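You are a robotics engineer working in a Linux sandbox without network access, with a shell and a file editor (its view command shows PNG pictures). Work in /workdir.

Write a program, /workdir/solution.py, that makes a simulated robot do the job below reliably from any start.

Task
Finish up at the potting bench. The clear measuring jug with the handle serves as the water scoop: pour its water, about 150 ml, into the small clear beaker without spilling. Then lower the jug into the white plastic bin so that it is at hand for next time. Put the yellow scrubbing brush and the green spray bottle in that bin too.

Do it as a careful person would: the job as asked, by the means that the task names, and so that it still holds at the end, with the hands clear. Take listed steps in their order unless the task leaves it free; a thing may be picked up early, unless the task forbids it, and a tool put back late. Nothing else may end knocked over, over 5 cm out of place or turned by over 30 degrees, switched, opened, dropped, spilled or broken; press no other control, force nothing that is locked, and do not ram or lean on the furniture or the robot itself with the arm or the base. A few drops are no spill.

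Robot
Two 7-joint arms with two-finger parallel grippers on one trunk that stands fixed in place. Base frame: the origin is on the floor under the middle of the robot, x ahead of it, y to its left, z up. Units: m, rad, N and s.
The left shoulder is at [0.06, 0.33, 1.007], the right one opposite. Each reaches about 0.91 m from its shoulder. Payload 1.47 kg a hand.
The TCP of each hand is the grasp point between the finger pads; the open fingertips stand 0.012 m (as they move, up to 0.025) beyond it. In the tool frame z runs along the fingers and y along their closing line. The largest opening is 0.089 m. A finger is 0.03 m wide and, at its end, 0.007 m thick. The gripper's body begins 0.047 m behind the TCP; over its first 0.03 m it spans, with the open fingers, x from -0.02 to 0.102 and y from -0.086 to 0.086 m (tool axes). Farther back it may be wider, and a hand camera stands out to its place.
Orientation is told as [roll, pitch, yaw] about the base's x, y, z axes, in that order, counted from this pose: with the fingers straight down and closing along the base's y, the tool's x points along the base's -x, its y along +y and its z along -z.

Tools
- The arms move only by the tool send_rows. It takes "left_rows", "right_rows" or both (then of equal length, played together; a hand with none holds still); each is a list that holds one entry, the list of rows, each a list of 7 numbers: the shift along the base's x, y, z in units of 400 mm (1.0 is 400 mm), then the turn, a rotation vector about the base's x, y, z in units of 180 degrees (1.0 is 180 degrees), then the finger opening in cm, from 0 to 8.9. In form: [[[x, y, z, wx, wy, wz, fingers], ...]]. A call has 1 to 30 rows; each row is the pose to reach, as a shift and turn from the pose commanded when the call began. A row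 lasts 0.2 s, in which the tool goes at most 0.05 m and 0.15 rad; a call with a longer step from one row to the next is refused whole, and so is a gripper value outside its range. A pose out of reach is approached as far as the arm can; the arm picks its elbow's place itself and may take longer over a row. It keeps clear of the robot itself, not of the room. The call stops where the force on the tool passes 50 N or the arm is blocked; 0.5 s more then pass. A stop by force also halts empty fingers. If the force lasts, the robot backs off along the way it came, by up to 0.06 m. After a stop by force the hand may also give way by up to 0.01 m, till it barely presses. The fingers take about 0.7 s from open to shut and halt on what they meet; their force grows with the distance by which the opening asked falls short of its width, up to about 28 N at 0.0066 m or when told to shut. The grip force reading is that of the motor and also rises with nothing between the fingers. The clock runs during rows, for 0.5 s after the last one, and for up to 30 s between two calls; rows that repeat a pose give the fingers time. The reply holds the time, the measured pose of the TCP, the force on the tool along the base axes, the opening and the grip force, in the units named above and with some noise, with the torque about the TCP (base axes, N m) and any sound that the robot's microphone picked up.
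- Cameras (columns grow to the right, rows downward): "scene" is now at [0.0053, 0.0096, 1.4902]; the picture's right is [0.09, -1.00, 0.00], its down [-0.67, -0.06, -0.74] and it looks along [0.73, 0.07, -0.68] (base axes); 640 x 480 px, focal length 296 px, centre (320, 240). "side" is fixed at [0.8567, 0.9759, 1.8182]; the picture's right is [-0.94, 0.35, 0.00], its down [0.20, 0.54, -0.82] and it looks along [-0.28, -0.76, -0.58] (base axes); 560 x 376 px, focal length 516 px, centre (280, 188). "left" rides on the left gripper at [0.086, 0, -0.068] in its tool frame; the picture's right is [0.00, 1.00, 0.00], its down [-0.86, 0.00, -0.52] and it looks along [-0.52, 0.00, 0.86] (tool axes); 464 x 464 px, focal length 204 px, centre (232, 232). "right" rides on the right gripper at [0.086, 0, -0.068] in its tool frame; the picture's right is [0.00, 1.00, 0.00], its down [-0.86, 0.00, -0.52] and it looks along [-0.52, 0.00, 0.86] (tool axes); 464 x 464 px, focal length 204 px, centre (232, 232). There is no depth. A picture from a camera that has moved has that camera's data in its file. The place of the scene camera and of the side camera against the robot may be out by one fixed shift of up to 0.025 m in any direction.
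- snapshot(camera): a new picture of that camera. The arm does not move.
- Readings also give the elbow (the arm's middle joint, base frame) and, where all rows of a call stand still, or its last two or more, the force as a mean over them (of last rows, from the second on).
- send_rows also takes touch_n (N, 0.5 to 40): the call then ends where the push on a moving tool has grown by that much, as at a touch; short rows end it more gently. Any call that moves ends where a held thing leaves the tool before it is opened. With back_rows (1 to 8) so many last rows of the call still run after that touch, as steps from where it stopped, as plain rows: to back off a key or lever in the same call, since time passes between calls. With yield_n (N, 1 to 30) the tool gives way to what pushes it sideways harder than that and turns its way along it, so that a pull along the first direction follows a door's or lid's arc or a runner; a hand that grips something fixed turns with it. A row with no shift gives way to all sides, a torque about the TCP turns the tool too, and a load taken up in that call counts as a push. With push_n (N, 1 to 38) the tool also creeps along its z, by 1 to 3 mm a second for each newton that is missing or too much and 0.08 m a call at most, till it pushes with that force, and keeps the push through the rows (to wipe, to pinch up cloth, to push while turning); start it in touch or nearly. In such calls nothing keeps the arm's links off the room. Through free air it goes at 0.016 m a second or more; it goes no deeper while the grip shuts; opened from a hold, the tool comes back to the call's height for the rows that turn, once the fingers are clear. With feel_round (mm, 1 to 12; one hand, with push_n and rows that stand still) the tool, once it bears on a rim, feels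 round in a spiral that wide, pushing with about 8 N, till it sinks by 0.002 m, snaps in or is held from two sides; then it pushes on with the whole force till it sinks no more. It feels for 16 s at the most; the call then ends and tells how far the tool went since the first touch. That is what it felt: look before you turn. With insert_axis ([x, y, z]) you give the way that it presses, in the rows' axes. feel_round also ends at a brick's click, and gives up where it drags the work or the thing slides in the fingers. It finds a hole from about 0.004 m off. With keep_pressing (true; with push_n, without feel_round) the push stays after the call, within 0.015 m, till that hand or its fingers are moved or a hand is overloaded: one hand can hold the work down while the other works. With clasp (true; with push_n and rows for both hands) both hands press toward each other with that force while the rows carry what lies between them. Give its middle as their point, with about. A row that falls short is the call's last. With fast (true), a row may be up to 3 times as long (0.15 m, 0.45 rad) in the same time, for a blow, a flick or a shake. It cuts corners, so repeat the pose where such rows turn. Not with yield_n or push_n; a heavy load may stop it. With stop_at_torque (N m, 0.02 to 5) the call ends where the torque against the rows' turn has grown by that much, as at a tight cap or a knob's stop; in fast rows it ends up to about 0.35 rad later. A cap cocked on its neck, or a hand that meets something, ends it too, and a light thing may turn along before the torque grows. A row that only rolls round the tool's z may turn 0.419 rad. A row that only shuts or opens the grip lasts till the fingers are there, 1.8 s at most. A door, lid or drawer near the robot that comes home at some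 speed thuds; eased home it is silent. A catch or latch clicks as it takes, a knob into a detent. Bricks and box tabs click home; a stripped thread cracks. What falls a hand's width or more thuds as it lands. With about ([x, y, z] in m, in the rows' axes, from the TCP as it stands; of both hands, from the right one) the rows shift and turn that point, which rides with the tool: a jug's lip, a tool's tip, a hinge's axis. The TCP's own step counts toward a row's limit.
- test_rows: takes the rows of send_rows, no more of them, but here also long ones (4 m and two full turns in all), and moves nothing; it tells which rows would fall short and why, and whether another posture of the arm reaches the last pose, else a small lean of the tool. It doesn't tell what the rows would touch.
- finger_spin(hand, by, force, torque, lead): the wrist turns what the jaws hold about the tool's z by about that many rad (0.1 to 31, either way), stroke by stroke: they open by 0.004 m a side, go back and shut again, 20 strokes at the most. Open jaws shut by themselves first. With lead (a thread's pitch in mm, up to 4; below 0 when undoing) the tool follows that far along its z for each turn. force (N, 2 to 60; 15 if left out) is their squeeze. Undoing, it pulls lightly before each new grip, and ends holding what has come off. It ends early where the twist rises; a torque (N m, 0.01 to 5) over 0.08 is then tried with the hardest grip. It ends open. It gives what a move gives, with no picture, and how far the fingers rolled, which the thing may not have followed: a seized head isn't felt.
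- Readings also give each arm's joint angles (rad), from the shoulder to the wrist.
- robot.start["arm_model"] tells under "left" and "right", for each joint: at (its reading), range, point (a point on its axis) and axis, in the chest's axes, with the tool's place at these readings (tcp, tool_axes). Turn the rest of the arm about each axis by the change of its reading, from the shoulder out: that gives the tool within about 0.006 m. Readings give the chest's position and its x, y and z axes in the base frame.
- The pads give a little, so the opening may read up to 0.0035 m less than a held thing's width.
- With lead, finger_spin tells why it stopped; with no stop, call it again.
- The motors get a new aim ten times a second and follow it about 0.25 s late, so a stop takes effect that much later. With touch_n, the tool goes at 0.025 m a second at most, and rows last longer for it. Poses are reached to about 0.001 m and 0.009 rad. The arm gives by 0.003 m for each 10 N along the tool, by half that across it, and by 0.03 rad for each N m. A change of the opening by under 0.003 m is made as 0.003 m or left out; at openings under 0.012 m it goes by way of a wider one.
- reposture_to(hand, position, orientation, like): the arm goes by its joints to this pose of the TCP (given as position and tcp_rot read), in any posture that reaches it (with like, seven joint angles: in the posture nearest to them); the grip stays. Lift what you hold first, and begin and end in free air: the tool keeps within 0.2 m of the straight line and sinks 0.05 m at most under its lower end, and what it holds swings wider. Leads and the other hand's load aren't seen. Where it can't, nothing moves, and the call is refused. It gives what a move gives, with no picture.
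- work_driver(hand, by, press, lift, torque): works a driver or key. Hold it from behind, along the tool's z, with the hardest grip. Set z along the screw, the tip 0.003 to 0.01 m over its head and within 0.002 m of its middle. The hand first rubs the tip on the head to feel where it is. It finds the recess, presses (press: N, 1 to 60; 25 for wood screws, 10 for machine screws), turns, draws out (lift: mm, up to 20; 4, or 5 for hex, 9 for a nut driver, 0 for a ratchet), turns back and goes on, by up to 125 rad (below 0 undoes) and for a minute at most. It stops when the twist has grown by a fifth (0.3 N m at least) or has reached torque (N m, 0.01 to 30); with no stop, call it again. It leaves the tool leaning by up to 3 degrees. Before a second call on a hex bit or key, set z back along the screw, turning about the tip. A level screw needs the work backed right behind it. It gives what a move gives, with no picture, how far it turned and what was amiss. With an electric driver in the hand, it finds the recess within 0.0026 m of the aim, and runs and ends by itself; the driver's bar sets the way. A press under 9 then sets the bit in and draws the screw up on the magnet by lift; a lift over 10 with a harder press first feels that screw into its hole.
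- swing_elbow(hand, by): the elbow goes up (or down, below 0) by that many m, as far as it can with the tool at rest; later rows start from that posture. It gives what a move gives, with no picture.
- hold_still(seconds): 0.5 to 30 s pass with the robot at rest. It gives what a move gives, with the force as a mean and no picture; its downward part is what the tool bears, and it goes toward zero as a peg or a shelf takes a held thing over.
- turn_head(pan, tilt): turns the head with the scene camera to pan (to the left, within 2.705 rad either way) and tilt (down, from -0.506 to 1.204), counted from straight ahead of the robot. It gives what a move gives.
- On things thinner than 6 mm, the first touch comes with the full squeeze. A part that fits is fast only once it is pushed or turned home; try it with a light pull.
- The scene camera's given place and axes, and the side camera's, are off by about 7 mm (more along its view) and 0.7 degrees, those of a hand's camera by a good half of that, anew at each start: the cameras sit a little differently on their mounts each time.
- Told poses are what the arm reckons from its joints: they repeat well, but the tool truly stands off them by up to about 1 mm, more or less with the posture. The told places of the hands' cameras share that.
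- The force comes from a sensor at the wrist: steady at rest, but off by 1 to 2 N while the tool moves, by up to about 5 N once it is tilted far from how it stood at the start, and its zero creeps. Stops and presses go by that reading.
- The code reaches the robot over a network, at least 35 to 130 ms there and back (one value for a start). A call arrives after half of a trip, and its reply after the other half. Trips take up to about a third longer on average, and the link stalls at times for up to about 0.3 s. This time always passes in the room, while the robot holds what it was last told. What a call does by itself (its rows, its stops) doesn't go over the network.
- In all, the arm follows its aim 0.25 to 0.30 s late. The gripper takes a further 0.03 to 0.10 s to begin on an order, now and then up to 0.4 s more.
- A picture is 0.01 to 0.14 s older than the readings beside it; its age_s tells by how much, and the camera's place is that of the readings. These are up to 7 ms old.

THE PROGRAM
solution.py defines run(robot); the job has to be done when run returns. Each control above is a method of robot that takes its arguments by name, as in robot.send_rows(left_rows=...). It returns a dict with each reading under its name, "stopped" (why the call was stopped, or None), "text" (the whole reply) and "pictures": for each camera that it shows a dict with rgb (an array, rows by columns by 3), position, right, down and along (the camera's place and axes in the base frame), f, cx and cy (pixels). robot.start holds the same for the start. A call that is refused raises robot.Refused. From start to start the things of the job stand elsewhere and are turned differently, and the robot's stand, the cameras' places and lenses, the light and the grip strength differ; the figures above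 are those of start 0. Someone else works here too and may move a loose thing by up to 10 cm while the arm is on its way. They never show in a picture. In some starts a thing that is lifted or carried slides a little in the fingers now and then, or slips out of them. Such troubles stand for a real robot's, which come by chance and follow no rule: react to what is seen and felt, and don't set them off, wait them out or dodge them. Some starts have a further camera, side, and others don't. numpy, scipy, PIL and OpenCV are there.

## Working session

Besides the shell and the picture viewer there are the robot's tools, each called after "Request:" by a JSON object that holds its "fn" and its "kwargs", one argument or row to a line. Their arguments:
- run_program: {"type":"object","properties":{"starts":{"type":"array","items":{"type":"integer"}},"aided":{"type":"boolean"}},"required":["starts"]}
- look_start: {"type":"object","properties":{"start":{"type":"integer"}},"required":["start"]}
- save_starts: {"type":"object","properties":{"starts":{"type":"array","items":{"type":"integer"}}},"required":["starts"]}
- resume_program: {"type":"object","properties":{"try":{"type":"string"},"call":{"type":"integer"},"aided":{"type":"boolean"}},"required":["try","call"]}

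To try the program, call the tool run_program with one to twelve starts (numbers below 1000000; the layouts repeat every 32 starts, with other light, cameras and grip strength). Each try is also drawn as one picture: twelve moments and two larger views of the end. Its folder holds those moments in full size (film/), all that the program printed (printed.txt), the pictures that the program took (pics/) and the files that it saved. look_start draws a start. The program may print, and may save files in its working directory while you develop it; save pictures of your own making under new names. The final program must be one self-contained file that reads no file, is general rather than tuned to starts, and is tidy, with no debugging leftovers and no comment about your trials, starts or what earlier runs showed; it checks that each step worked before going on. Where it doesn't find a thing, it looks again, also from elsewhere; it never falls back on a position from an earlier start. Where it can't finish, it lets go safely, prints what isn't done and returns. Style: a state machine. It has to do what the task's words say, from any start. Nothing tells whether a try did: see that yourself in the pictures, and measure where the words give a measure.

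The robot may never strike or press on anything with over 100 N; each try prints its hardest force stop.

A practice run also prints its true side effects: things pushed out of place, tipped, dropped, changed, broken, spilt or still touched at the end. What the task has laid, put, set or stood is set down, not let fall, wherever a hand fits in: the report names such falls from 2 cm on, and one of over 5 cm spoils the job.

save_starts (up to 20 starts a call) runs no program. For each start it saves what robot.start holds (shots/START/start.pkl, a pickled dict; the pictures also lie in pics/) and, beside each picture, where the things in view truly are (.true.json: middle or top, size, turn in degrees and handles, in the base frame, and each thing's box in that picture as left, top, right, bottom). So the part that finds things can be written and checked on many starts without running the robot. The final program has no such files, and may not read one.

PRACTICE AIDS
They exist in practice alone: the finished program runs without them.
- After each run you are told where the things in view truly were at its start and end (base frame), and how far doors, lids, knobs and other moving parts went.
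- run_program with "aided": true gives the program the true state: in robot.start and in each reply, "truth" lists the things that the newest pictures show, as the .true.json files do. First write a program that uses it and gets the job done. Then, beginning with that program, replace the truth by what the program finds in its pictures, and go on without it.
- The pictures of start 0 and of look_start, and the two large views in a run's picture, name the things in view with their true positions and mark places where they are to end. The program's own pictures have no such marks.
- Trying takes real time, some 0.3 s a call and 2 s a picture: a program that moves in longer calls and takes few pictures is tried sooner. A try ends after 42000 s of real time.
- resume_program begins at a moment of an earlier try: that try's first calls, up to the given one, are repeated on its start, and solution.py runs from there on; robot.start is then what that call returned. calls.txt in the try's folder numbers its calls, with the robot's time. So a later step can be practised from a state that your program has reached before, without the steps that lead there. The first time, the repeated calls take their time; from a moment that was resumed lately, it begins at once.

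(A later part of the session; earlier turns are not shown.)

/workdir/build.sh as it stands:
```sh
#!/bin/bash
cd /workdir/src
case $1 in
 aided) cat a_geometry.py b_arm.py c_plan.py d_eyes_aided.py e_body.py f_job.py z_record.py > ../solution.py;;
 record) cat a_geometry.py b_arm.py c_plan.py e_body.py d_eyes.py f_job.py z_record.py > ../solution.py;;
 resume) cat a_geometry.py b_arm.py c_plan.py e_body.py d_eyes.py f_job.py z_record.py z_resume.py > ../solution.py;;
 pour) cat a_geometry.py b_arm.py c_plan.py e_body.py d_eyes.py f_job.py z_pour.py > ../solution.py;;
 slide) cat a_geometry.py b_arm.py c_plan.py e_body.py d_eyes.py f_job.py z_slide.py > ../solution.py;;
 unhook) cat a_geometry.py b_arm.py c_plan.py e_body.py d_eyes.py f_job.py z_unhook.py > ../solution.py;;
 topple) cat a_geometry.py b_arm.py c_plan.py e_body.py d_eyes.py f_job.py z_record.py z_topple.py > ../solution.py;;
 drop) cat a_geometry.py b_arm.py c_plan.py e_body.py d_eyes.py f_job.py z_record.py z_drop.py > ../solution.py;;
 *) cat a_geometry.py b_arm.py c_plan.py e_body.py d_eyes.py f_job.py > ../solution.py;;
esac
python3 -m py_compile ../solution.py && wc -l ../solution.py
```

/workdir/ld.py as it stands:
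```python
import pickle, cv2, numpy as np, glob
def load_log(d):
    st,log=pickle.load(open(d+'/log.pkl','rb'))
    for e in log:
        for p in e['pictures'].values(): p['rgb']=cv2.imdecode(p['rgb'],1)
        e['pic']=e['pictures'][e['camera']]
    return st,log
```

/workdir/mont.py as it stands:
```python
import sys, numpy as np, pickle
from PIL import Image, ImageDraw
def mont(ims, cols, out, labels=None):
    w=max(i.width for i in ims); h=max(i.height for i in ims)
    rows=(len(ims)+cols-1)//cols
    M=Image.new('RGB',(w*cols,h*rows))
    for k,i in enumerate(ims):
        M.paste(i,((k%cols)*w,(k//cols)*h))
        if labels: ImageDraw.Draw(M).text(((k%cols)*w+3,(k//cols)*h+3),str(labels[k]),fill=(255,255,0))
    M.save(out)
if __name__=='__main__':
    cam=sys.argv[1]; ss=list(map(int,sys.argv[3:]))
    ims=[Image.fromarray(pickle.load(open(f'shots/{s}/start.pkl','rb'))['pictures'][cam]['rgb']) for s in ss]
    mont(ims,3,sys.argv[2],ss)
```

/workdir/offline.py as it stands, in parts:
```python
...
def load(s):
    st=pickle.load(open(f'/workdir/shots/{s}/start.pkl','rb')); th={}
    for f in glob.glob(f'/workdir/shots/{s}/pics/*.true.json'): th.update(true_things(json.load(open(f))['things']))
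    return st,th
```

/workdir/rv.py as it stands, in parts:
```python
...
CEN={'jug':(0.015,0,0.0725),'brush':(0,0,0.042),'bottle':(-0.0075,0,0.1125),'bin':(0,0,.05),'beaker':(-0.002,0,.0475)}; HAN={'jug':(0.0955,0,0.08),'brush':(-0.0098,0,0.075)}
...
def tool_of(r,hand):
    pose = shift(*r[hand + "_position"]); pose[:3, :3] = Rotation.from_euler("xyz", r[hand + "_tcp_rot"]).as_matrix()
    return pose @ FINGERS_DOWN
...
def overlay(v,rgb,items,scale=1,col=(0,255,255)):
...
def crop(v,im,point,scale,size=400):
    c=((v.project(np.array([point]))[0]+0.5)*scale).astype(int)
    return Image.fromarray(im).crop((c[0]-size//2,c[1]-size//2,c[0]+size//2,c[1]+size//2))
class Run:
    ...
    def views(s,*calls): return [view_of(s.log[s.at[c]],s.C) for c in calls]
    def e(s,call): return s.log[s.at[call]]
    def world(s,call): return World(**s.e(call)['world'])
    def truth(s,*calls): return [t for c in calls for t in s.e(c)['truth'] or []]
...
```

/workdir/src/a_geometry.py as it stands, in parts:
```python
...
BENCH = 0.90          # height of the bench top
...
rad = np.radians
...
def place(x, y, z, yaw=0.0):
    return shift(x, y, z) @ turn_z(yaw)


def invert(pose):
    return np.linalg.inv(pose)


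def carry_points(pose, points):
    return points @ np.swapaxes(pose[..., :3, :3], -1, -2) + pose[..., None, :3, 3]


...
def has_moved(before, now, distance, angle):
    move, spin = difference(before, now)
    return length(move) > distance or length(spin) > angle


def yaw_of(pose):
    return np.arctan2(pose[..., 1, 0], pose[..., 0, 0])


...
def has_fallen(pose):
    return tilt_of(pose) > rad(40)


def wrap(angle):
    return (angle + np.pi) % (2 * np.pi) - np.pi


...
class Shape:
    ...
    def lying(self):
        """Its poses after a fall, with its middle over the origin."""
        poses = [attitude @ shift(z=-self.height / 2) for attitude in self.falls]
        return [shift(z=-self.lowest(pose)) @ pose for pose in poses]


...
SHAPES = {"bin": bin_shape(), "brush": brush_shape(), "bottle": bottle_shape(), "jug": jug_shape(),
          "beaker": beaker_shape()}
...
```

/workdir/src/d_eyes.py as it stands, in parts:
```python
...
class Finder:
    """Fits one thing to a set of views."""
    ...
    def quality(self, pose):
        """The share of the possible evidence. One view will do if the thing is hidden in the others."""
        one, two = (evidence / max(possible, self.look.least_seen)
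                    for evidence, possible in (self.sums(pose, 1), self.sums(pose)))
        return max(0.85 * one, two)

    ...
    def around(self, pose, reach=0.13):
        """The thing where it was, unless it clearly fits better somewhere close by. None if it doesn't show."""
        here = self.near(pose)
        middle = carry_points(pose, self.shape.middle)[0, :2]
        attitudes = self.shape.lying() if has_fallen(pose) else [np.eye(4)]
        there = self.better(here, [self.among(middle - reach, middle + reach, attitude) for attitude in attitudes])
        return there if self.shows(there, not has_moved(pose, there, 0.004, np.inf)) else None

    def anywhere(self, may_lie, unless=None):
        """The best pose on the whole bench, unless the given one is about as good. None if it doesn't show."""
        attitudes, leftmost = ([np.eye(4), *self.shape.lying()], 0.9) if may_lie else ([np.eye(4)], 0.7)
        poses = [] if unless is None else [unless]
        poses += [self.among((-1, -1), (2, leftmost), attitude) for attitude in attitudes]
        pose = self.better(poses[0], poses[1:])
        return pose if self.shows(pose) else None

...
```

```bash
cd /workdir; export OMP_NUM_THREADS=1; cat > ev_lying.py <<'EOF'
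"""Replays the fits of a lying bottle, chained, with the present Finder."""
from rv import *
for r in sys.argv[1:]:
    R=Run(r); pose=None
    for f in pickle.load(open(f'runs/{r}/fits.pkl','rb')):
        if f['name']=='bottle' and has_fallen(f['pose']) and f['q']>0.45 and f['kind']!='hold':
            c=f['call']; views=R.views(*range(c-f['views']+1,c+1)); w=R.world(c); F=Finder('bottle',views,w); old=f['pose']
            start=w.things.get('bottle')
            if pose is not None and start is not None and not has_moved(pose,start,0.03,0.3): start=pose
            if f['kind']=='anywhere' and start is not None: continue
            pose=F.anywhere(True) if start is None else F.around(start)
            if pose is None: print(r,c,'None'); continue
            o=lambda P:f"{P[2,[0,2]]} collar {carry_points(P,np.array([(0,0,0.157)]))[0]} yaw {np.degrees(yaw_of(P)):.0f}"
            print(r[4:],c,f['kind'][:3],f['views'],f"{f['q']:.2f}",o(old),'|',f'{F.quality(pose):.2f}',o(pose),flush=True)
EOF
timeout 560 python ev_lying.py 043_start0 043_start12 043_start14 043_start19 043_start27 043_start9 021_start25
```

```text
start0 29 any 3 0.76 [ 0.014 -0.125] collar [0.843 0.309 0.921] yaw -121 | 0.76 [ 0.011 -0.123] collar [0.843 0.309 0.921] yaw -121
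start0 34 aro 1 0.85 [-0.023 -0.187] collar [0.849 0.31  0.919] yaw -122 | 0.83 [ 0.004 -0.148] collar [0.849 0.311 0.922] yaw -122
start0 36 aro 1 0.84 [-0.041 -0.208] collar [0.85  0.31  0.918] yaw -121 | 0.80 [ 0.018 -0.142] collar [0.849 0.31  0.921] yaw -121
start0 50 aro 1 0.81 [ 0.037 -0.234] collar [0.691 0.311 0.921] yaw -120 | 0.76 [ 0.004 -0.2  ] collar [0.69  0.31  0.925] yaw -121
start0 56 aro 3 0.76 [ 0.019 -0.172] collar [0.685 0.309 0.921] yaw -119 | 0.75 [ 0.066 -0.165] collar [0.684 0.308 0.924] yaw -118
start0 61 aro 1 0.75 [ 0.049 -0.197] collar [0.69  0.311 0.917] yaw -120 | 0.73 [-0.015 -0.14 ] collar [0.691 0.311 0.921] yaw -121
start0 63 aro 1 0.69 [-0.014 -0.123] collar [0.688 0.312 0.914] yaw -121 | 0.64 [-0.005 -0.09 ] collar [0.689 0.312 0.918] yaw -121
start0 65 aro 1 0.72 [-0.021 -0.122] collar [0.689 0.312 0.913] yaw -120 | 0.67 [ 0.    -0.088] collar [0.689 0.311 0.918] yaw -121
start12 31 any 3 0.70 [ 0.    -0.106] collar [0.878 0.305 0.914] yaw -85 | 0.66 [-0.002 -0.088] collar [0.874 0.303 0.918] yaw -85
start12 37 aro 1 0.89 [-0.041 -0.16 ] collar [0.885 0.303 0.913] yaw -85 | 0.85 [ 0.022 -0.131] collar [0.882 0.302 0.921] yaw -84
start12 39 aro 1 0.76 [-0.065 -0.164] collar [0.882 0.302 0.917] yaw -84 | 0.73 [ 0.017 -0.128] collar [0.882 0.302 0.921] yaw -84
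start12 54 aro 1 0.84 [-0.038 -0.207] collar [0.642 0.225 0.918] yaw -83 | 0.82 [-0.005 -0.135] collar [0.641 0.224 0.921] yaw -84
start12 62 aro 3 0.70 [ 0.104 -0.124] collar [0.641 0.225 0.914] yaw -84 | 0.62 [ 0.023 -0.087] collar [0.637 0.224 0.918] yaw -85
start14 29 any 3 0.64 [ 0.077 -0.047] collar [0.866 0.326 0.916] yaw 73 | 0.63 [ 0.06  -0.072] collar [0.862 0.324 0.919] yaw 73
start19 29 any 3 0.57 [ 0.06  -0.082] collar [0.867 0.555 0.911] yaw -59 | 0.57 [ 0.008 -0.087] collar [0.861 0.55  0.918] yaw -59
start27 29 any 3 0.67 [ 0.008 -0.097] collar [0.802 0.185 0.921] yaw -128 | 0.68 [ 0.01  -0.127] collar [0.801 0.185 0.921] yaw -127
start27 34 aro 1 0.75 [-0.018 -0.161] collar [0.809 0.185 0.918] yaw -128 | 0.73 [-0.001 -0.132] collar [0.808 0.185 0.921] yaw -128
start27 36 aro 1 0.84 [-0.061 -0.215] collar [0.81  0.185 0.915] yaw -127 | 0.78 [-0.006 -0.133] collar [0.81  0.185 0.921] yaw -127
start27 38 aro 1 0.82 [-0.076 -0.243] collar [0.811 0.185 0.914] yaw -127 | 0.78 [ 0.007 -0.115] collar [0.81  0.185 0.92 ] yaw -127
start27 52 aro 1 0.83 [-0.076 -0.174] collar [0.651 0.266 0.913] yaw -128 | 0.81 [ 0.014 -0.112] collar [0.651 0.265 0.919] yaw -127
start27 58 aro 3 0.65 [ 0.051 -0.124] collar [0.647 0.265 0.92 ] yaw -127 | 0.66 [ 0.058 -0.128] collar [0.646 0.265 0.921] yaw -127
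start27 63 aro 1 0.79 [ 0.041 -0.163] collar [0.651 0.266 0.917] yaw -127 | 0.76 [ 0.051 -0.126] collar [0.651 0.266 0.921] yaw -127
start27 65 aro 1 0.71 [ 0.037 -0.122] collar [0.65  0.267 0.914] yaw -127 | 0.67 [ 0.02  -0.088] collar [0.65  0.266 0.918] yaw -127
start27 67 aro 1 0.72 [ 0.003 -0.117] collar [0.65  0.267 0.914] yaw -127 | 0.68 [ 0.013 -0.088] collar [0.651 0.267 0.918] yaw -127
start9 29 any 3 0.73 [ 0.032 -0.09 ] collar [0.802 0.308 0.92 ] yaw 134 | 0.74 [ 0.018 -0.099] collar [0.803 0.309 0.919] yaw 134
start9 34 aro 1 0.88 [ 0.063 -0.195] collar [0.808 0.309 0.921] yaw 134 | 0.87 [ 0.049 -0.145] collar [0.807 0.308 0.923] yaw 134
start9 36 aro 1 0.88 [ 0.052 -0.213] collar [0.809 0.309 0.92 ] yaw 133 | 0.82 [ 0.06  -0.221] collar [0.807 0.307 0.928] yaw 134
start9 50 aro 1 0.78 [ 0.079 -0.151] collar [0.648 0.308 0.93 ] yaw 134 | 0.79 [ 0.089 -0.161] collar [0.649 0.309 0.929] yaw 134
start9 56 aro 3 0.71 [-0.007 -0.096] collar [0.645 0.311 0.919] yaw 134 | 0.68 [-0.009 -0.114] collar [0.64  0.307 0.923] yaw 135
start9 61 aro 1 0.73 [-0.01  -0.143] collar [0.648 0.308 0.914] yaw 133 | 0.65 [-0.    -0.138] collar [0.648 0.31  0.921] yaw 134
start9 63 aro 1 0.62 [-0.002 -0.126] collar [0.646 0.306 0.913] yaw 133 | 0.55 [-0.009 -0.097] collar [0.648 0.309 0.918] yaw 134
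start25 8 any 3 0.77 [ 0.013 -0.127] collar [0.585 0.26  0.915] yaw 160 | 0.76 [ 0.007 -0.088] collar [0.583 0.26  0.918] yaw 158
start25 13 aro 1 0.89 [ 0.022 -0.137] collar [0.582 0.262 0.914] yaw 159 | 0.84 [ 0.013 -0.103] collar [0.582 0.26  0.919] yaw 159
start25 15 aro 1 0.85 [ 0.003 -0.127] collar [0.582 0.261 0.915] yaw 159 | 0.80 [ 0.008 -0.104] collar [0.581 0.26  0.919] yaw 159
```

```bash
cd /workdir; ./build.sh topple
```

```text
2161 ../solution.py
```

Request:
{"fn": "run_program", "kwargs": {
  "starts": [12,14,19,26,24,17,13,32],
  "aided": true
}}

```text
start 12: the program ran to its end; ended at 452 s after 239 calls; force stops 0; side effects: none; picture: runs/044_start12/film.png
truly, at the start (base frame, m): measuring jug middle [0.449, 0.365, 0.972], turned -116.0 degrees; lab beaker middle [0.407, -0.083, 0.947], turned 23.0 degrees; linen basket middle [0.722, -0.293, 0.95], turned 64.0 degrees; bench brush middle [0.391, -0.26, 0.942], turned -106.0 degrees; plant mister middle [0.654, 0.239, 1.012], turned -70.0 degrees; plant mister trigger middle [0.644, 0.268, 1.08], turned to -0.0 degrees (shut 0.0, open 20.0)
truly, at the end (base frame, m): measuring jug middle [0.449, 0.365, 0.972], turned -116.0 degrees; lab beaker middle [0.407, -0.083, 0.947], turned 23.0 degrees; linen basket middle [0.722, -0.293, 0.95], turned 64.0 degrees; bench brush middle [0.391, -0.26, 0.942], turned -106.0 degrees; plant mister middle [0.631, -0.227, 1.016], turned -117.0 degrees; plant mister trigger middle [0.645, -0.2, 1.084], turned to -0.0 degrees (shut 0.0, open 20.0)
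truly, parts that move: plant mister trigger turns from 0 (shut) to 20 (open) degrees: -0 at the start, -0 to -0 on the way, -0 at the end
errand left [] tight False [[0.654, 0.235, 0.9], [0.654, 0.235, 1.057]] 12.2
Trouble in take: pushed over for practice.
errand left [4] tight False [[0.695, 0.302, 0.932], [0.85, 0.322, 0.918]] 61.2
errand left [0] tight True [[0.457, 0.22, 0.932], [0.612, 0.242, 0.919]] 115.3
Trouble in take: the left hand was stopped: stopped in row 14 (left hand): the force on the tool changed by as much as was asked; the commanded pose now lies on the row's line, as far along as the tool got.
errand left [2] tight True [[0.456, 0.222, 0.933], [0.611, 0.242, 0.919]] 149.2
Trouble in take: the left hand was stopped: stopped in row 13 (left hand): the force on the tool changed by as much as was asked; the commanded pose now lies on the row's line, as far along as the tool got.
errand left [0] tight True [[0.458, 0.223, 0.933], [0.614, 0.242, 0.918]] 184.3
Trouble in take: the left hand was stopped: stopped in row 13 (left hand): the force on the tool changed by as much as was asked; the commanded pose now lies on the row's line, as far along as the tool got.
errand left [2] tight True [[0.459, 0.223, 0.932], [0.614, 0.242, 0.918]] 218.5
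Trouble in take: the left hand was stopped: stopped in row 13 (left hand): the force on the tool changed by as much as was asked; the commanded pose now lies on the row's line, as far along as the tool got.
errand left [0] tight True [[0.459, 0.223, 0.932], [0.614, 0.242, 0.918]] 252.3
Trouble in take: the left hand was stopped: stopped in row 14 (left hand): the force on the tool changed by as much as was asked; the commanded pose now lies on the row's line, as far along as the tool got.
errand left [2] tight False [[0.459, 0.222, 0.932], [0.614, 0.242, 0.918]] 286.0
Trouble in take: the left hand was stopped: stopped in row 13 (left hand): the force on the tool changed by as much as was asked; the commanded pose now lies on the row's line, as far along as the tool got.
errand left [2] tight False [[0.46, 0.223, 0.932], [0.615, 0.244, 0.918]] 319.3
errand left [] tight False [[0.545, 0.229, 0.904], [0.545, 0.229, 1.061]] 376.0
Not done: the water is not poured into the beaker (skipped for practice).
Not done: the jug is not in the bin (skipped for practice).
Not done: the brush is not in the bin (skipped for practice).

start 14: the program ran to its end; ended at 255 s after 148 calls; force stops 0; side effects: none; picture: runs/044_start14/film.png
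truly, at the start (base frame, m): measuring jug middle [0.473, 0.249, 0.972], turned -148.0 degrees; lab beaker middle [0.42, 0.073, 0.947], turned 29.0 degrees; linen basket middle [0.716, -0.147, 0.95], turned -164.0 degrees; bench brush middle [0.394, -0.24, 0.942], turned 106.0 degrees; plant mister middle [0.68, 0.379, 1.012], turned 73.0 degrees
truly, at the end (base frame, m): measuring jug middle [0.473, 0.249, 0.972], turned -148.0 degrees; lab beaker middle [0.42, 0.073, 0.947], turned 29.0 degrees; linen basket middle [0.716, -0.147, 0.95], turned -164.0 degrees; bench brush middle [0.394, -0.24, 0.942], turned 106.0 degrees; plant mister middle [0.686, -0.047, 1.016], turned 46.0 degrees
truly, parts that move: plant mister trigger turns from 0 (shut) to 20 (open) degrees: -0 at the start, -0 to -0 on the way, -0 at the end
errand left [] tight False [[0.685, 0.391, 0.9], [0.685, 0.391, 1.057]] 11.2
Trouble in take: pushed over for practice.
errand left [8] tight True [[0.721, 0.387, 0.929], [0.867, 0.33, 0.92]] 49.7
errand left [5] tight False [[0.478, 0.461, 0.939], [0.624, 0.408, 0.922]] 102.1
Trouble in take: the left hand was stopped: stopped in row 13 (left hand): the force on the tool changed by as much as was asked; the commanded pose now lies on the row's line, as far along as the tool got.
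errand left [7] tight False [[0.482, 0.466, 0.934], [0.627, 0.408, 0.919]] 135.0
errand left [] tight False [[0.532, 0.471, 0.904], [0.532, 0.471, 1.061]] 183.8
Not done: the water is not poured into the beaker (skipped for practice).
Not done: the jug is not in the bin (skipped for practice).
Not done: the brush is not in the bin (skipped for practice).

start 19: the program ran to its end; ended at 55 s after 29 calls; force stops 0; side effects: none; picture: runs/044_start19/film.png
truly, at the start (base frame, m): measuring jug middle [0.449, 0.356, 0.972], turned -87.0 degrees; lab beaker middle [0.48, 0.165, 0.947], turned 56.0 degrees; linen basket middle [0.713, 0.064, 0.95], turned 175.0 degrees; bench brush middle [0.448, -0.376, 0.942], turned -32.0 degrees; plant mister middle [0.694, 0.384, 1.012], turned -44.0 degrees
truly, at the end (base frame, m): measuring jug middle [0.449, 0.356, 0.972], turned -87.0 degrees; lab beaker middle [0.48, 0.165, 0.947], turned 56.0 degrees; linen basket middle [0.713, 0.064, 0.95], turned 175.0 degrees; bench brush middle [0.448, -0.376, 0.942], turned -32.0 degrees; plant mister middle [0.814, 0.542, 0.922], turned -65.0 degrees
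truly, parts that move: plant mister trigger turns from 0 (shut) to 20 (open) degrees: -0 at the start, -0 to -0 on the way, -0 at the end
errand left [] tight False [[0.701, 0.382, 0.9], [0.701, 0.382, 1.057]] 11.0
Trouble in take: pushed over for practice.
Not done: the water is not poured into the beaker (skipped for practice).
Not done: the jug is not in the bin (skipped for practice).
Not done: the brush is not in the bin (skipped for practice).
Not done: the spray bottle is not in the bin (no hand could take it there).

start 26: the program ran to its end; ended at 53 s after 29 calls; force stops 0; side effects: none; picture: runs/044_start26/film.png
truly, at the start (base frame, m): measuring jug middle [0.46, 0.349, 0.972], turned -46.0 degrees; lab beaker middle [0.484, -0.021, 0.947], turned -167.0 degrees; linen basket middle [0.78, -0.216, 0.95], turned 176.0 degrees; bench brush middle [0.485, -0.197, 0.942], turned 131.0 degrees; plant mister middle [0.653, 0.11, 1.012], turned -53.0 degrees; plant mister trigger middle [0.634, 0.134, 1.08], turned to -0.0 degrees (shut 0.0, open 20.0)
truly, at the end (base frame, m): measuring jug middle [0.46, 0.349, 0.972], turned -46.0 degrees; lab beaker middle [0.484, -0.021, 0.947], turned -167.0 degrees; linen basket middle [0.78, -0.216, 0.95], turned 176.0 degrees; bench brush middle [0.485, -0.197, 0.942], turned 131.0 degrees; plant mister middle [0.829, 0.165, 0.922], turned -53.0 degrees
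truly, parts that move: plant mister trigger turns from 0 (shut) to 20 (open) degrees: -0 at the start, -0 to -0 on the way, -0 at the end
errand right [] tight False [[0.661, 0.106, 0.9], [0.661, 0.106, 1.057]] 10.8
Trouble in take: pushed over for practice.
Not done: the water is not poured into the beaker (skipped for practice).
Not done: the jug is not in the bin (skipped for practice).
Not done: the brush is not in the bin (skipped for practice).
Not done: the spray bottle is not in the bin (no hand could take it there).

start 24: the program ran to its end; ended at 125 s after 70 calls; force stops 0; side effects: none; picture: runs/044_start24/film.png
truly, at the start (base frame, m): measuring jug middle [0.425, 0.242, 0.972], turned -122.0 degrees; lab beaker middle [0.332, -0.119, 0.947], turned 109.0 degrees; linen basket middle [0.678, -0.14, 0.95], turned 6.0 degrees; bench brush middle [0.398, -0.313, 0.942], turned 81.0 degrees; plant mister middle [0.7, 0.227, 1.012], turned -152.0 degrees
truly, at the end (base frame, m): measuring jug middle [0.425, 0.242, 0.972], turned -122.0 degrees; lab beaker middle [0.332, -0.119, 0.947], turned 109.0 degrees; linen basket middle [0.678, -0.14, 0.95], turned 6.0 degrees; bench brush middle [0.398, -0.313, 0.942], turned 81.0 degrees; plant mister middle [0.618, -0.03, 1.016], turned -178.0 degrees
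truly, parts that move: plant mister trigger turns from 0 (shut) to 20 (open) degrees: -0 at the start, -0 to -0 on the way, -0 at the end
errand left [] tight False [[0.692, 0.227, 0.9], [0.692, 0.227, 1.057]] 12.6
Trouble in take: pushed over for practice.
errand left [] tight False [[0.69, 0.225, 0.9], [0.69, 0.225, 1.057]] 54.9
Not done: the water is not poured into the beaker (skipped for practice).
Not done: the jug is not in the bin (skipped for practice).
Not done: the brush is not in the bin (skipped for practice).

start 17: the program ran to its end; ended at 130 s after 70 calls; force stops 0; side effects: none; picture: runs/044_start17/film.png
truly, at the start (base frame, m): measuring jug middle [0.42, 0.252, 0.972], turned -71.0 degrees; lab beaker middle [0.407, -0.09, 0.947], turned 139.0 degrees; linen basket middle [0.711, -0.161, 0.95], turned 178.0 degrees; bench brush middle [0.498, -0.249, 0.942], turned 81.0 degrees; plant mister middle [0.61, 0.259, 1.012], turned -154.0 degrees; plant mister trigger middle [0.637, 0.272, 1.08], turned to -0.0 degrees (shut 0.0, open 20.0)
truly, at the end (base frame, m): measuring jug middle [0.42, 0.252, 0.972], turned -71.0 degrees; lab beaker middle [0.407, -0.09, 0.947], turned 139.0 degrees; linen basket middle [0.711, -0.161, 0.95], turned 178.0 degrees; bench brush middle [0.498, -0.249, 0.942], turned 81.0 degrees; plant mister middle [0.661, -0.048, 1.016], turned 172.0 degrees
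truly, parts that move: plant mister trigger turns from 0 (shut) to 20 (open) degrees: -0 at the start, -0 to -0 on the way, -0 at the end
errand right [] tight False [[0.602, 0.254, 0.9], [0.602, 0.254, 1.057]] 11.7
Trouble in take: pushed over for practice.
errand left [] tight False [[0.601, 0.254, 0.9], [0.601, 0.254, 1.057]] 57.7
Not done: the water is not poured into the beaker (skipped for practice).
Not done: the jug is not in the bin (skipped for practice).
Not done: the brush is not in the bin (skipped for practice).

start 13: the program ran to its end; ended at 369 s after 201 calls; force stops 0; side effects: none; picture: runs/044_start13/film.png
truly, at the start (base frame, m): measuring jug middle [0.429, 0.185, 0.972], turned -171.0 degrees; lab beaker middle [0.382, 0.053, 0.947], turned 80.0 degrees; linen basket middle [0.698, -0.072, 0.95], turned 92.0 degrees; bench brush middle [0.408, -0.329, 0.942], turned -175.0 degrees; plant mister middle [0.599, 0.173, 1.012], turned -33.0 degrees; plant mister trigger middle [0.573, 0.189, 1.08], turned to -0.0 degrees (shut 0.0, open 20.0)
truly, at the end (base frame, m): measuring jug middle [0.429, 0.185, 0.972], turned -171.0 degrees; lab beaker middle [0.382, 0.053, 0.947], turned 80.0 degrees; linen basket middle [0.698, -0.072, 0.95], turned 92.0 degrees; bench brush middle [0.408, -0.329, 0.942], turned -175.0 degrees; plant mister middle [0.709, 0.009, 1.016], turned -179.0 degrees
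truly, parts that move: plant mister trigger turns from 0 (shut) to 20 (open) degrees: -0 at the start, -0 to -0 on the way, -0 at the end
errand right [] tight False [[0.607, 0.17, 0.9], [0.607, 0.17, 1.057]] 10.8
Trouble in take: pushed over for practice.
errand left [2] tight False [[0.612, 0.255, 0.933], [0.724, 0.364, 0.918]] 55.3
errand left [0] tight True [[0.53, 0.177, 0.933], [0.641, 0.288, 0.919]] 109.0
Trouble in take: the left hand was stopped: stopped in row 13 (left hand): the force on the tool changed by as much as was asked; the commanded pose now lies on the row's line, as far along as the tool got.
errand left [0] tight False [[0.531, 0.175, 0.933], [0.641, 0.287, 0.918]] 144.7
errand left [2] tight False [[0.532, 0.175, 0.934], [0.641, 0.287, 0.919]] 191.3
errand left [0] tight False [[0.535, 0.175, 0.932], [0.641, 0.291, 0.918]] 238.0
errand left [] tight False [[0.61, 0.169, 0.904], [0.61, 0.169, 1.061]] 296.7
Not done: the water is not poured into the beaker (skipped for practice).
Not done: the jug is not in the bin (skipped for practice).
Not done: the brush is not in the bin (skipped for practice).

start 32: the program ran to its end; ended at 229 s after 125 calls; force stops 0; side effects: none; picture: runs/044_start32/film.png
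truly, at the start (base frame, m): measuring jug middle [0.424, 0.272, 0.972], turned -126.0 degrees; lab beaker middle [0.462, -0.09, 0.947], turned 174.0 degrees; linen basket middle [0.769, -0.006, 0.95], turned 2.0 degrees; bench brush middle [0.671, -0.313, 0.942], turned 8.0 degrees; plant mister middle [0.664, 0.326, 1.012], turned -90.0 degrees
truly, at the end (base frame, m): measuring jug middle [0.424, 0.272, 0.972], turned -126.0 degrees; lab beaker middle [0.462, -0.09, 0.947], turned 174.0 degrees; linen basket middle [0.769, -0.006, 0.95], turned 2.0 degrees; bench brush middle [0.671, -0.313, 0.942], turned 8.0 degrees; plant mister middle [0.719, 0.1, 1.016], turned 180.0 degrees
truly, parts that move: plant mister trigger turns from 0 (shut) to 20 (open) degrees: -0 at the start, -0 to -0 on the way, -0 at the end
errand left [] tight False [[0.669, 0.318, 0.9], [0.669, 0.318, 1.057]] 14.3
Trouble in take: pushed over for practice.
errand left [4] tight False [[0.722, 0.392, 0.933], [0.853, 0.306, 0.918]] 61.3
errand left [2] tight False [[0.562, 0.391, 0.933], [0.692, 0.305, 0.919]] 106.8
errand left [] tight False [[0.561, 0.396, 0.904], [0.561, 0.396, 1.061]] 159.3
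Not done: the water is not poured into the beaker (skipped for practice).
Not done: the jug is not in the bin (skipped for practice).
Not done: the brush is not in the bin (skipped for practice).
```

```bash
cd /workdir; export OMP_NUM_THREADS=1; cat > tk.py <<'EOF'
from rv import *
for r in sys.argv[1:]:
    calls=pickle.load(open(f'runs/{r}/calls.pkl','rb')); print(r)
    for i,c in enumerate(calls):
        if c['name']=='send_rows' and 'take' in c['tags'] and c['args'].get('touch_n') and c['errand']['name']=='bottle' and has_fallen(c['world']['things']['bottle']):
            h=c['errand']['hand']; T=tool_of(c['reply'],h); P=c['world']['things']['bottle']; G=P@c['errand']['grip']; n=calls[i+1]['reply']; b=calls[i-1]['reply']
            f=lambda r,k:T[:3,:3].T@(np.array(r[h+k])-b[h+k])
            print(i+1,'STOP' if c['reply']['stopped'] else 'ok  ','short',1000*(invert(G)@T)[:3,3],'z',T[2,3].round(4),'ax',T[2,:3],'F',f(c['reply'],'_contact_force'),'then',f(n,'_contact_force'),'M',f(n,'_moment'),'w',c['reply'][h+'_width'],'trigger at y',(invert(T)@P@(-0.04,0,0.157,1))[1].round(3))
EOF
python tk.py 044_start12 044_start13 044_start14 044_start32 043_start0 043_start27 043_start9 043_start12
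```

```text
044_start12Traceback (most recent call last):
  File "/workdir/tk.py", line 8, in <module>
    print(i+1,'STOP' if c['reply']['stopped'] else 'ok  ','short',1000*(invert(G)@T)[:3,3],'z',T[2,3].round(4),'ax',T[2,:3],'F',f(c['reply'],'_contact_force'),'then',f(n,'_contact_force'),'M',f(n,'_moment'),'w',c['reply'][h+'_width'],'trigger at y',(invert(T)@P@(-0.04,0,0.157,1))[1].round(3))
                                                                                                                                ~^^^^^^^^^^^^^^^^^^^^^^^^^^^^^
  File "/workdir/tk.py", line 7, in <lambda>
    f=lambda r,k:T[:3,:3].T@(np.array(r[h+k])-b[h+k])
                                              ~^^^^^
KeyError: 'left_contact_force'
```

```bash
cd /workdir; export OMP_NUM_THREADS=1; sed -i "s/b=calls\[i-1\]\['reply'\]/b=calls[i-2]['reply']/" tk.py
python tk.py 044_start12 044_start13 044_start14 044_start32 043_start0 043_start27 043_start9 043_start12
```

```text
044_start12
38 ok   short [ 0.844 -0.336 -1.549] z 0.9375 ax [ 0.608  0.04  -0.793] F [ 0.365  0.191 -2.988] then [ 0.69  0.33 -3.11] M [ 0.102 -0.035  0.026] w 0.0456 trigger at y -0.04
68 STOP short [  0.095  -0.19  -10.102] z 0.9401 ax [-0.089  0.034 -0.995] F [-0.408  0.283 -0.758] then [-0.13   0.28   0.122] M [ 0.07   0.    -0.016] w 0.0459 trigger at y -0.04
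86 STOP short [ 0.54  -0.152 -9.863] z 0.9408 ax [ 0.133  0.049 -0.99 ] F [ 0.203  0.26  -0.97 ] then [ 0.164  0.038 -0.481] M [ 0.041  0.006 -0.004] w 0.0459 trigger at y -0.04
104 STOP short [  0.358  -0.533 -10.667] z 0.9406 ax [-0.091  0.04  -0.995] F [-0.178  0.209 -0.578] then [ 0.164  0.228 -0.106] M [ 0.065 -0.032  0.003] w 0.0459 trigger at y -0.039
122 STOP short [  0.389  -0.507 -10.2  ] z 0.9412 ax [ 0.138  0.045 -0.989] F [ 0.293 -0.044 -0.568] then [-0.098 -0.307 -0.432] M [0.039 0.066 0.018] w 0.0459 trigger at y -0.039
140 STOP short [  0.112   0.579 -10.121] z 0.9401 ax [-0.089  0.03  -0.996] F [-0.359 -0.017 -0.672] then [-0.201  0.071  0.121] M [ 0.008  0.011 -0.01 ] w 0.0459 trigger at y -0.04
158 STOP short [ 0.016  0.645 -7.945] z 0.9386 ax [ 0.134  0.001 -0.991] F [ 0.493  0.162 -0.034] then [ 0.321 -0.062 -0.058] M [-0.006 -0.021 -0.011] w 0.0459 trigger at y -0.041
176 ok   short [-0.305 -0.429  0.616] z 0.9301 ax [ 0.144  0.003 -0.99 ] F [-0.306  0.468  0.26 ] then [0. 0. 0.] M [ 0.003 -0.01  -0.01 ] w 0.0459 trigger at y -0.04
044_start13
37 ok   short [ 0.037 -0.676  0.135] z 0.9307 ax [ 0.14   0.024 -0.99 ] F [ 0.028 -0.137 -0.201] then [ 0.042 -0.134 -0.3  ] M [-0.013  0.014 -0.012] w 0.0456 trigger at y -0.039
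67 STOP short [  0.554  -0.397 -11.592] z 0.9415 ax [-0.087  0.037 -0.996] F [-0.06   0.167 -0.692] then [ 0.115  0.152 -0.306] M [ 0.028 -0.028 -0.003] w 0.0465 trigger at y -0.04
85 ok   short [-1.097 -0.261  1.155] z 0.929 ax [-0.084  0.047 -0.995] F [0.07  0.353 0.011] then [0.025 0.127 0.305] M [-0.008 -0.021 -0.01 ] w 0.0459 trigger at y -0.04
112 ok   short [-0.598 -0.661  1.123] z 0.9298 ax [ 0.139  0.049 -0.989] F [-0.055 -0.067 -0.112] then [-0.222 -0.079  0.066] M [-0.     0.014  0.001] w 0.0459 trigger at y -0.039
139 ok   short [-0.122 -0.217 -0.249] z 0.9302 ax [-0.093  0.023 -0.995] F [-0.351  0.194  0.138] then [-0.361  0.196  0.038] M [ 0.026  0.044 -0.001] w 0.0459 trigger at y -0.04
044_start14
37 ok   short [ 0.437 -0.322 -0.415] z 0.9365 ax [ 0.403 -0.118 -0.908] F [ 0.121 -0.035 -0.272] then [0.08  0.069 0.137] M [ 0.038 -0.037  0.011] w 0.0459 trigger at y 0.04
68 STOP short [ 0.965 -0.277 -9.957] z 0.942 ax [-0.086 -0.087 -0.993] F [ 0.212 -0.046  0.288] then [ 0.067 -0.12   0.105] M [-0.018  0.008  0.011] w 0.0456 trigger at y 0.04
86 ok   short [-0.492 -0.534  0.227] z 0.9313 ax [ 0.149 -0.064 -0.987] F [-0.202 -0.243 -0.015] then [-0.257 -0.114 -0.032] M [-0.011  0.026 -0.003] w 0.0456 trigger at y 0.04
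044_start32
37 ok   short [ 0.333  0.603 -0.077] z 0.9383 ax [ 0.578  0.023 -0.816] F [0.168 0.052 0.243] then [-0.026 -0.176  0.467] M [-0.02  -0.017  0.01 ] w 0.0465 trigger at y -0.041
64 ok   short [ 0.399 -0.428 -0.23 ] z 0.9311 ax [ 0.133  0.012 -0.991] F [-0.08  0.34 -0.41] then [-0.054  0.201 -0.408] M [ 0.022 -0.003  0.003] w 0.0465 trigger at y -0.04
043_start0
37 ok   short [-0.306 -0.851 -0.462] z 0.934 ax [ 0.543 -0.039 -0.839] F [ 0.315  0.197 -0.044] then [0.547 0.264 0.104] M [ 0.021 -0.056 -0.008] w 0.0456 trigger at y -0.039
66 ok   short [ 0.306 -0.066  0.492] z 0.9255 ax [ 0.105 -0.023 -0.994] F [-0.337 -0.025 -0.236] then [-0.175  0.231 -0.325] M [ 0.002  0.022 -0.   ] w 0.0452 trigger at y -0.04
043_start27
39 ok   short [-0.165  0.275 -1.012] z 0.9294 ax [ 0.277 -0.077 -0.958] F [ 0.712 -0.389 -1.016] then [ 1.812 -0.576 -1.935] M [-0.049 -0.06  -0.03 ] w 0.0456 trigger at y -0.04
68 ok   short [0.009 0.041 0.389] z 0.9261 ax [ 0.113  0.004 -0.994] F [0.556 0.08  0.063] then [0.477 0.14  0.055] M [-0.024 -0.096  0.017] w 0.0464 trigger at y -0.04
043_start9
37 ok   short [-0.241 -0.137  0.971] z 0.9344 ax [ 0.542 -0.055 -0.838] F [-0.16  -0.118  0.5  ] then [-0.215 -0.112  0.584] M [ 0.034  0.005 -0.014] w 0.0464 trigger at y 0.04
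64 ok   short [-0.074 -0.501 -0.264] z 0.9256 ax [-0.131  0.    -0.991] F [-0.314  0.152 -0.261] then [-0.08   0.073 -0.09 ] M [0.037 0.006 0.005] w 0.0456 trigger at y 0.041
043_start12
40 ok   short [-0.736  0.677  0.245] z 0.9311 ax [ 0.579 -0.059 -0.813] F [-0.244 -0.031 -0.172] then [-0.244 -0.031 -0.172] M [-0.008  0.04   0.004] w 0.0456 trigger at y -0.041
```

```bash
cd /workdir; export OMP_NUM_THREADS=1; cat > tk2.py <<'EOF'
from rv import *
ims=[];labs=[]
for r in sys.argv[1:]:
    calls=pickle.load(open(f'runs/{r}/calls.pkl','rb')); print(r); R=Run(r)
    for i,c in enumerate(calls):
        if c['name']=='send_rows' and 'take' in c['tags'] and c['args'].get('touch_n') and c['errand']['name']=='bottle' and has_fallen(c['world']['things']['bottle']):
            h=c['errand']['hand']; T=tool_of(c['reply'],h); P=c['world']['things']['bottle']
            tr=R.truth(i); t=[t for t in tr if t['name']=='plant mister'][0]
            Q=place(0,0,BENCH,rad(t['yaw']))@SHAPES['bottle'].lying()[int(P[2,1]>0)]; Q[:2,3]+=(t['centre']-carry_points(Q,np.array([CEN['bottle']]))[0])[:2]
            tip=invert(Q)@T@(0,0,0.0224,1)
            print(i+1,'STOP' if c['reply']['stopped'] else 'ok  ','tip middle in true frame',1000*tip[:3],'yaw err',np.degrees(wrap(yaw_of(P)-yaw_of(Q))).round(1),t.get('tilt'),[ (1000*(invert(Q)@(*x['centre'],1))[:3],x['size']) for x in tr if 'trigger' in x['name']])
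            if len(ims)<6 and (c['reply']['stopped'] or len(ims)>3):
                v=R.views(i)[0]; ims.append(crop(v,overlay(v,R.e(i)['pic']['rgb'],[('bottle',P)],3),carry_points(P,np.array([[0,0,0.157]]))[0],3,480)); labs.append(f'{r} {i}')
mont(ims,3,'v/a.png',labs)
EOF
python tk2.py 044_start13 044_start14 044_start12 044_start32 043_start0 043_start27 043_start9 043_start12
```

```text
044_start13Traceback (most recent call last):
  File "/workdir/tk2.py", line 11, in <module>
    print(i+1,'STOP' if c['reply']['stopped'] else 'ok  ','tip middle in true frame',1000*tip[:3],'yaw err',np.degrees(wrap(yaw_of(P)-yaw_of(Q))).round(1),t.get('tilt'),[ (1000*(invert(Q)@(*x['centre'],1))[:3],x['size']) for x in tr if 'trigger' in x['name']])
                                                                                                                                                                                                                  ~^^^^^^^^
KeyError: 'size'
```

View /workdir/v/a.png

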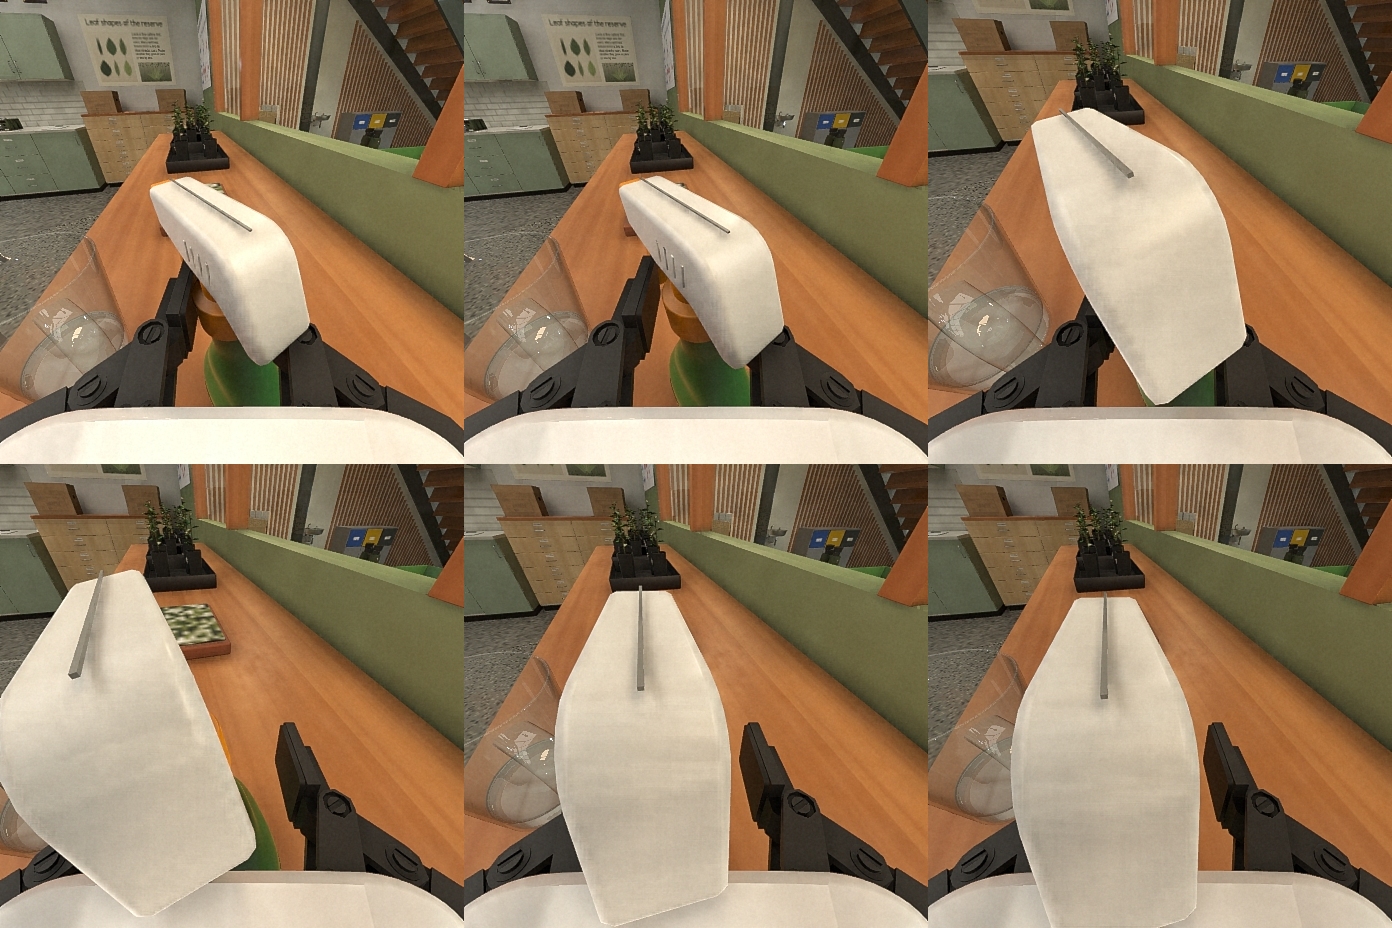

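```bash
cd /workdir; export OMP_NUM_THREADS=1; sed -i "s/,x\['size'\])/,)/" tk2.py
python tk2.py 044_start13 044_start14 044_start12 044_start32 043_start0 043_start27 043_start9 043_start12
```

```text
044_start13
37 ok   tip middle in true frame [ -0.098   8.832 162.759] yaw err -0.0 95 [(array([-37.198,  -0.234, 180.621]),)]
67 STOP tip middle in true frame [  1.156  -1.656 160.156] yaw err -0.9 95 [(array([-36.729,  -0.218, 180.435]),)]
85 ok   tip middle in true frame [  1.9    11.047 158.343] yaw err -0.4 95 [(array([-36.729,  -0.218, 180.435]),)]
112 ok   tip middle in true frame [ -0.33    9.808 161.733] yaw err 0.3 95 [(array([-38.862,  -0.159, 179.768]),)]
139 ok   tip middle in true frame [  0.718   9.754 159.367] yaw err 0.1 95 [(array([-37.687,  -0.206, 180.303]),)]
044_start14
37 ok   tip middle in true frame [  3.264  -1.049 163.986] yaw err -0.1 95 [(array([-37.411,   0.173, 179.923]),)]
68 STOP tip middle in true frame [  2.072   2.287 160.864] yaw err -0.0 95 [(array([-37.053,   0.254, 180.853]),)]
86 ok   tip middle in true frame [  2.515  -8.168 162.625] yaw err -0.2 95 [(array([-38.345,   0.204, 180.28 ]),)]
044_start12
38 ok   tip middle in true frame [ -2.41   -2.37  162.219] yaw err 1.2 95 [(array([-38.532,  -0.182, 180.024]),)]
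68 STOP tip middle in true frame [ -1.872  -0.305 160.761] yaw err 0.6 95 [(array([-38.532,  -0.182, 180.024]),)]
86 STOP tip middle in true frame [ -1.138  -1.113 160.56 ] yaw err 1.0 95 [(array([-38.532,  -0.182, 180.024]),)]
104 STOP tip middle in true frame [ -1.892  -0.712 159.578] yaw err 0.4 95 [(array([-38.532,  -0.182, 180.024]),)]
122 STOP tip middle in true frame [ -1.587  -1.431 159.475] yaw err 0.7 95 [(array([-37.539,  -0.171, 179.903]),)]
140 STOP tip middle in true frame [ -0.43   -0.258 160.262] yaw err 0.2 95 [(array([-37.417,  -0.258, 180.892]),)]
158 STOP tip middle in true frame [ -0.825   1.151 160.194] yaw err 0.4 95 [(array([-37.417,  -0.258, 180.892]),)]
176 ok   tip middle in true frame [ -2.114   9.493 162.015] yaw err 0.5 95 [(array([-38.532,  -0.182, 180.024]),)]
044_start32
37 ok   tip middle in true frame [  2.151  -2.732 163.004] yaw err 0.3 95 [(array([-37.544,  -0.226, 180.528]),)]
64 ok   tip middle in true frame [  0.258   8.57  161.464] yaw err 0.5 95 [(array([-38.722,  -0.179, 179.996]),)]
043_start0
37 ok   tip middle in true frame [  0.322   2.087 163.153] yaw err 0.6 95 [(array([-37.704,  -0.175, 179.948]),)]
66 ok   tip middle in true frame [  0.034  14.311 160.904] yaw err 0.6 95 [(array([-38.755,  -0.205, 180.291]),)]
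043_start27
39 ok   tip middle in true frame [  1.438   9.226 164.89 ] yaw err 1.4 95 [(array([-38.431,  -2.167, 179.77 ]),)]
68 ok   tip middle in true frame [  2.142  13.639 161.543] yaw err 0.0 95 [(array([-37.254,  -0.221, 180.472]),)]
043_start9
37 ok   tip middle in true frame [  1.01   -1.561 164.48 ] yaw err -0.7 95 [(array([-38.143,   0.22 , 180.46 ]),)]
64 ok   tip middle in true frame [  0.18  -14.51  156.759] yaw err -2.0 95 [(array([-38.613,   2.226, 180.447]),)]
043_start12
40 ok   tip middle in true frame [ -1.723   4.418 163.116] yaw err 1.8 95 [(array([-37.881,  -2.174, 179.85 ]),)]
```

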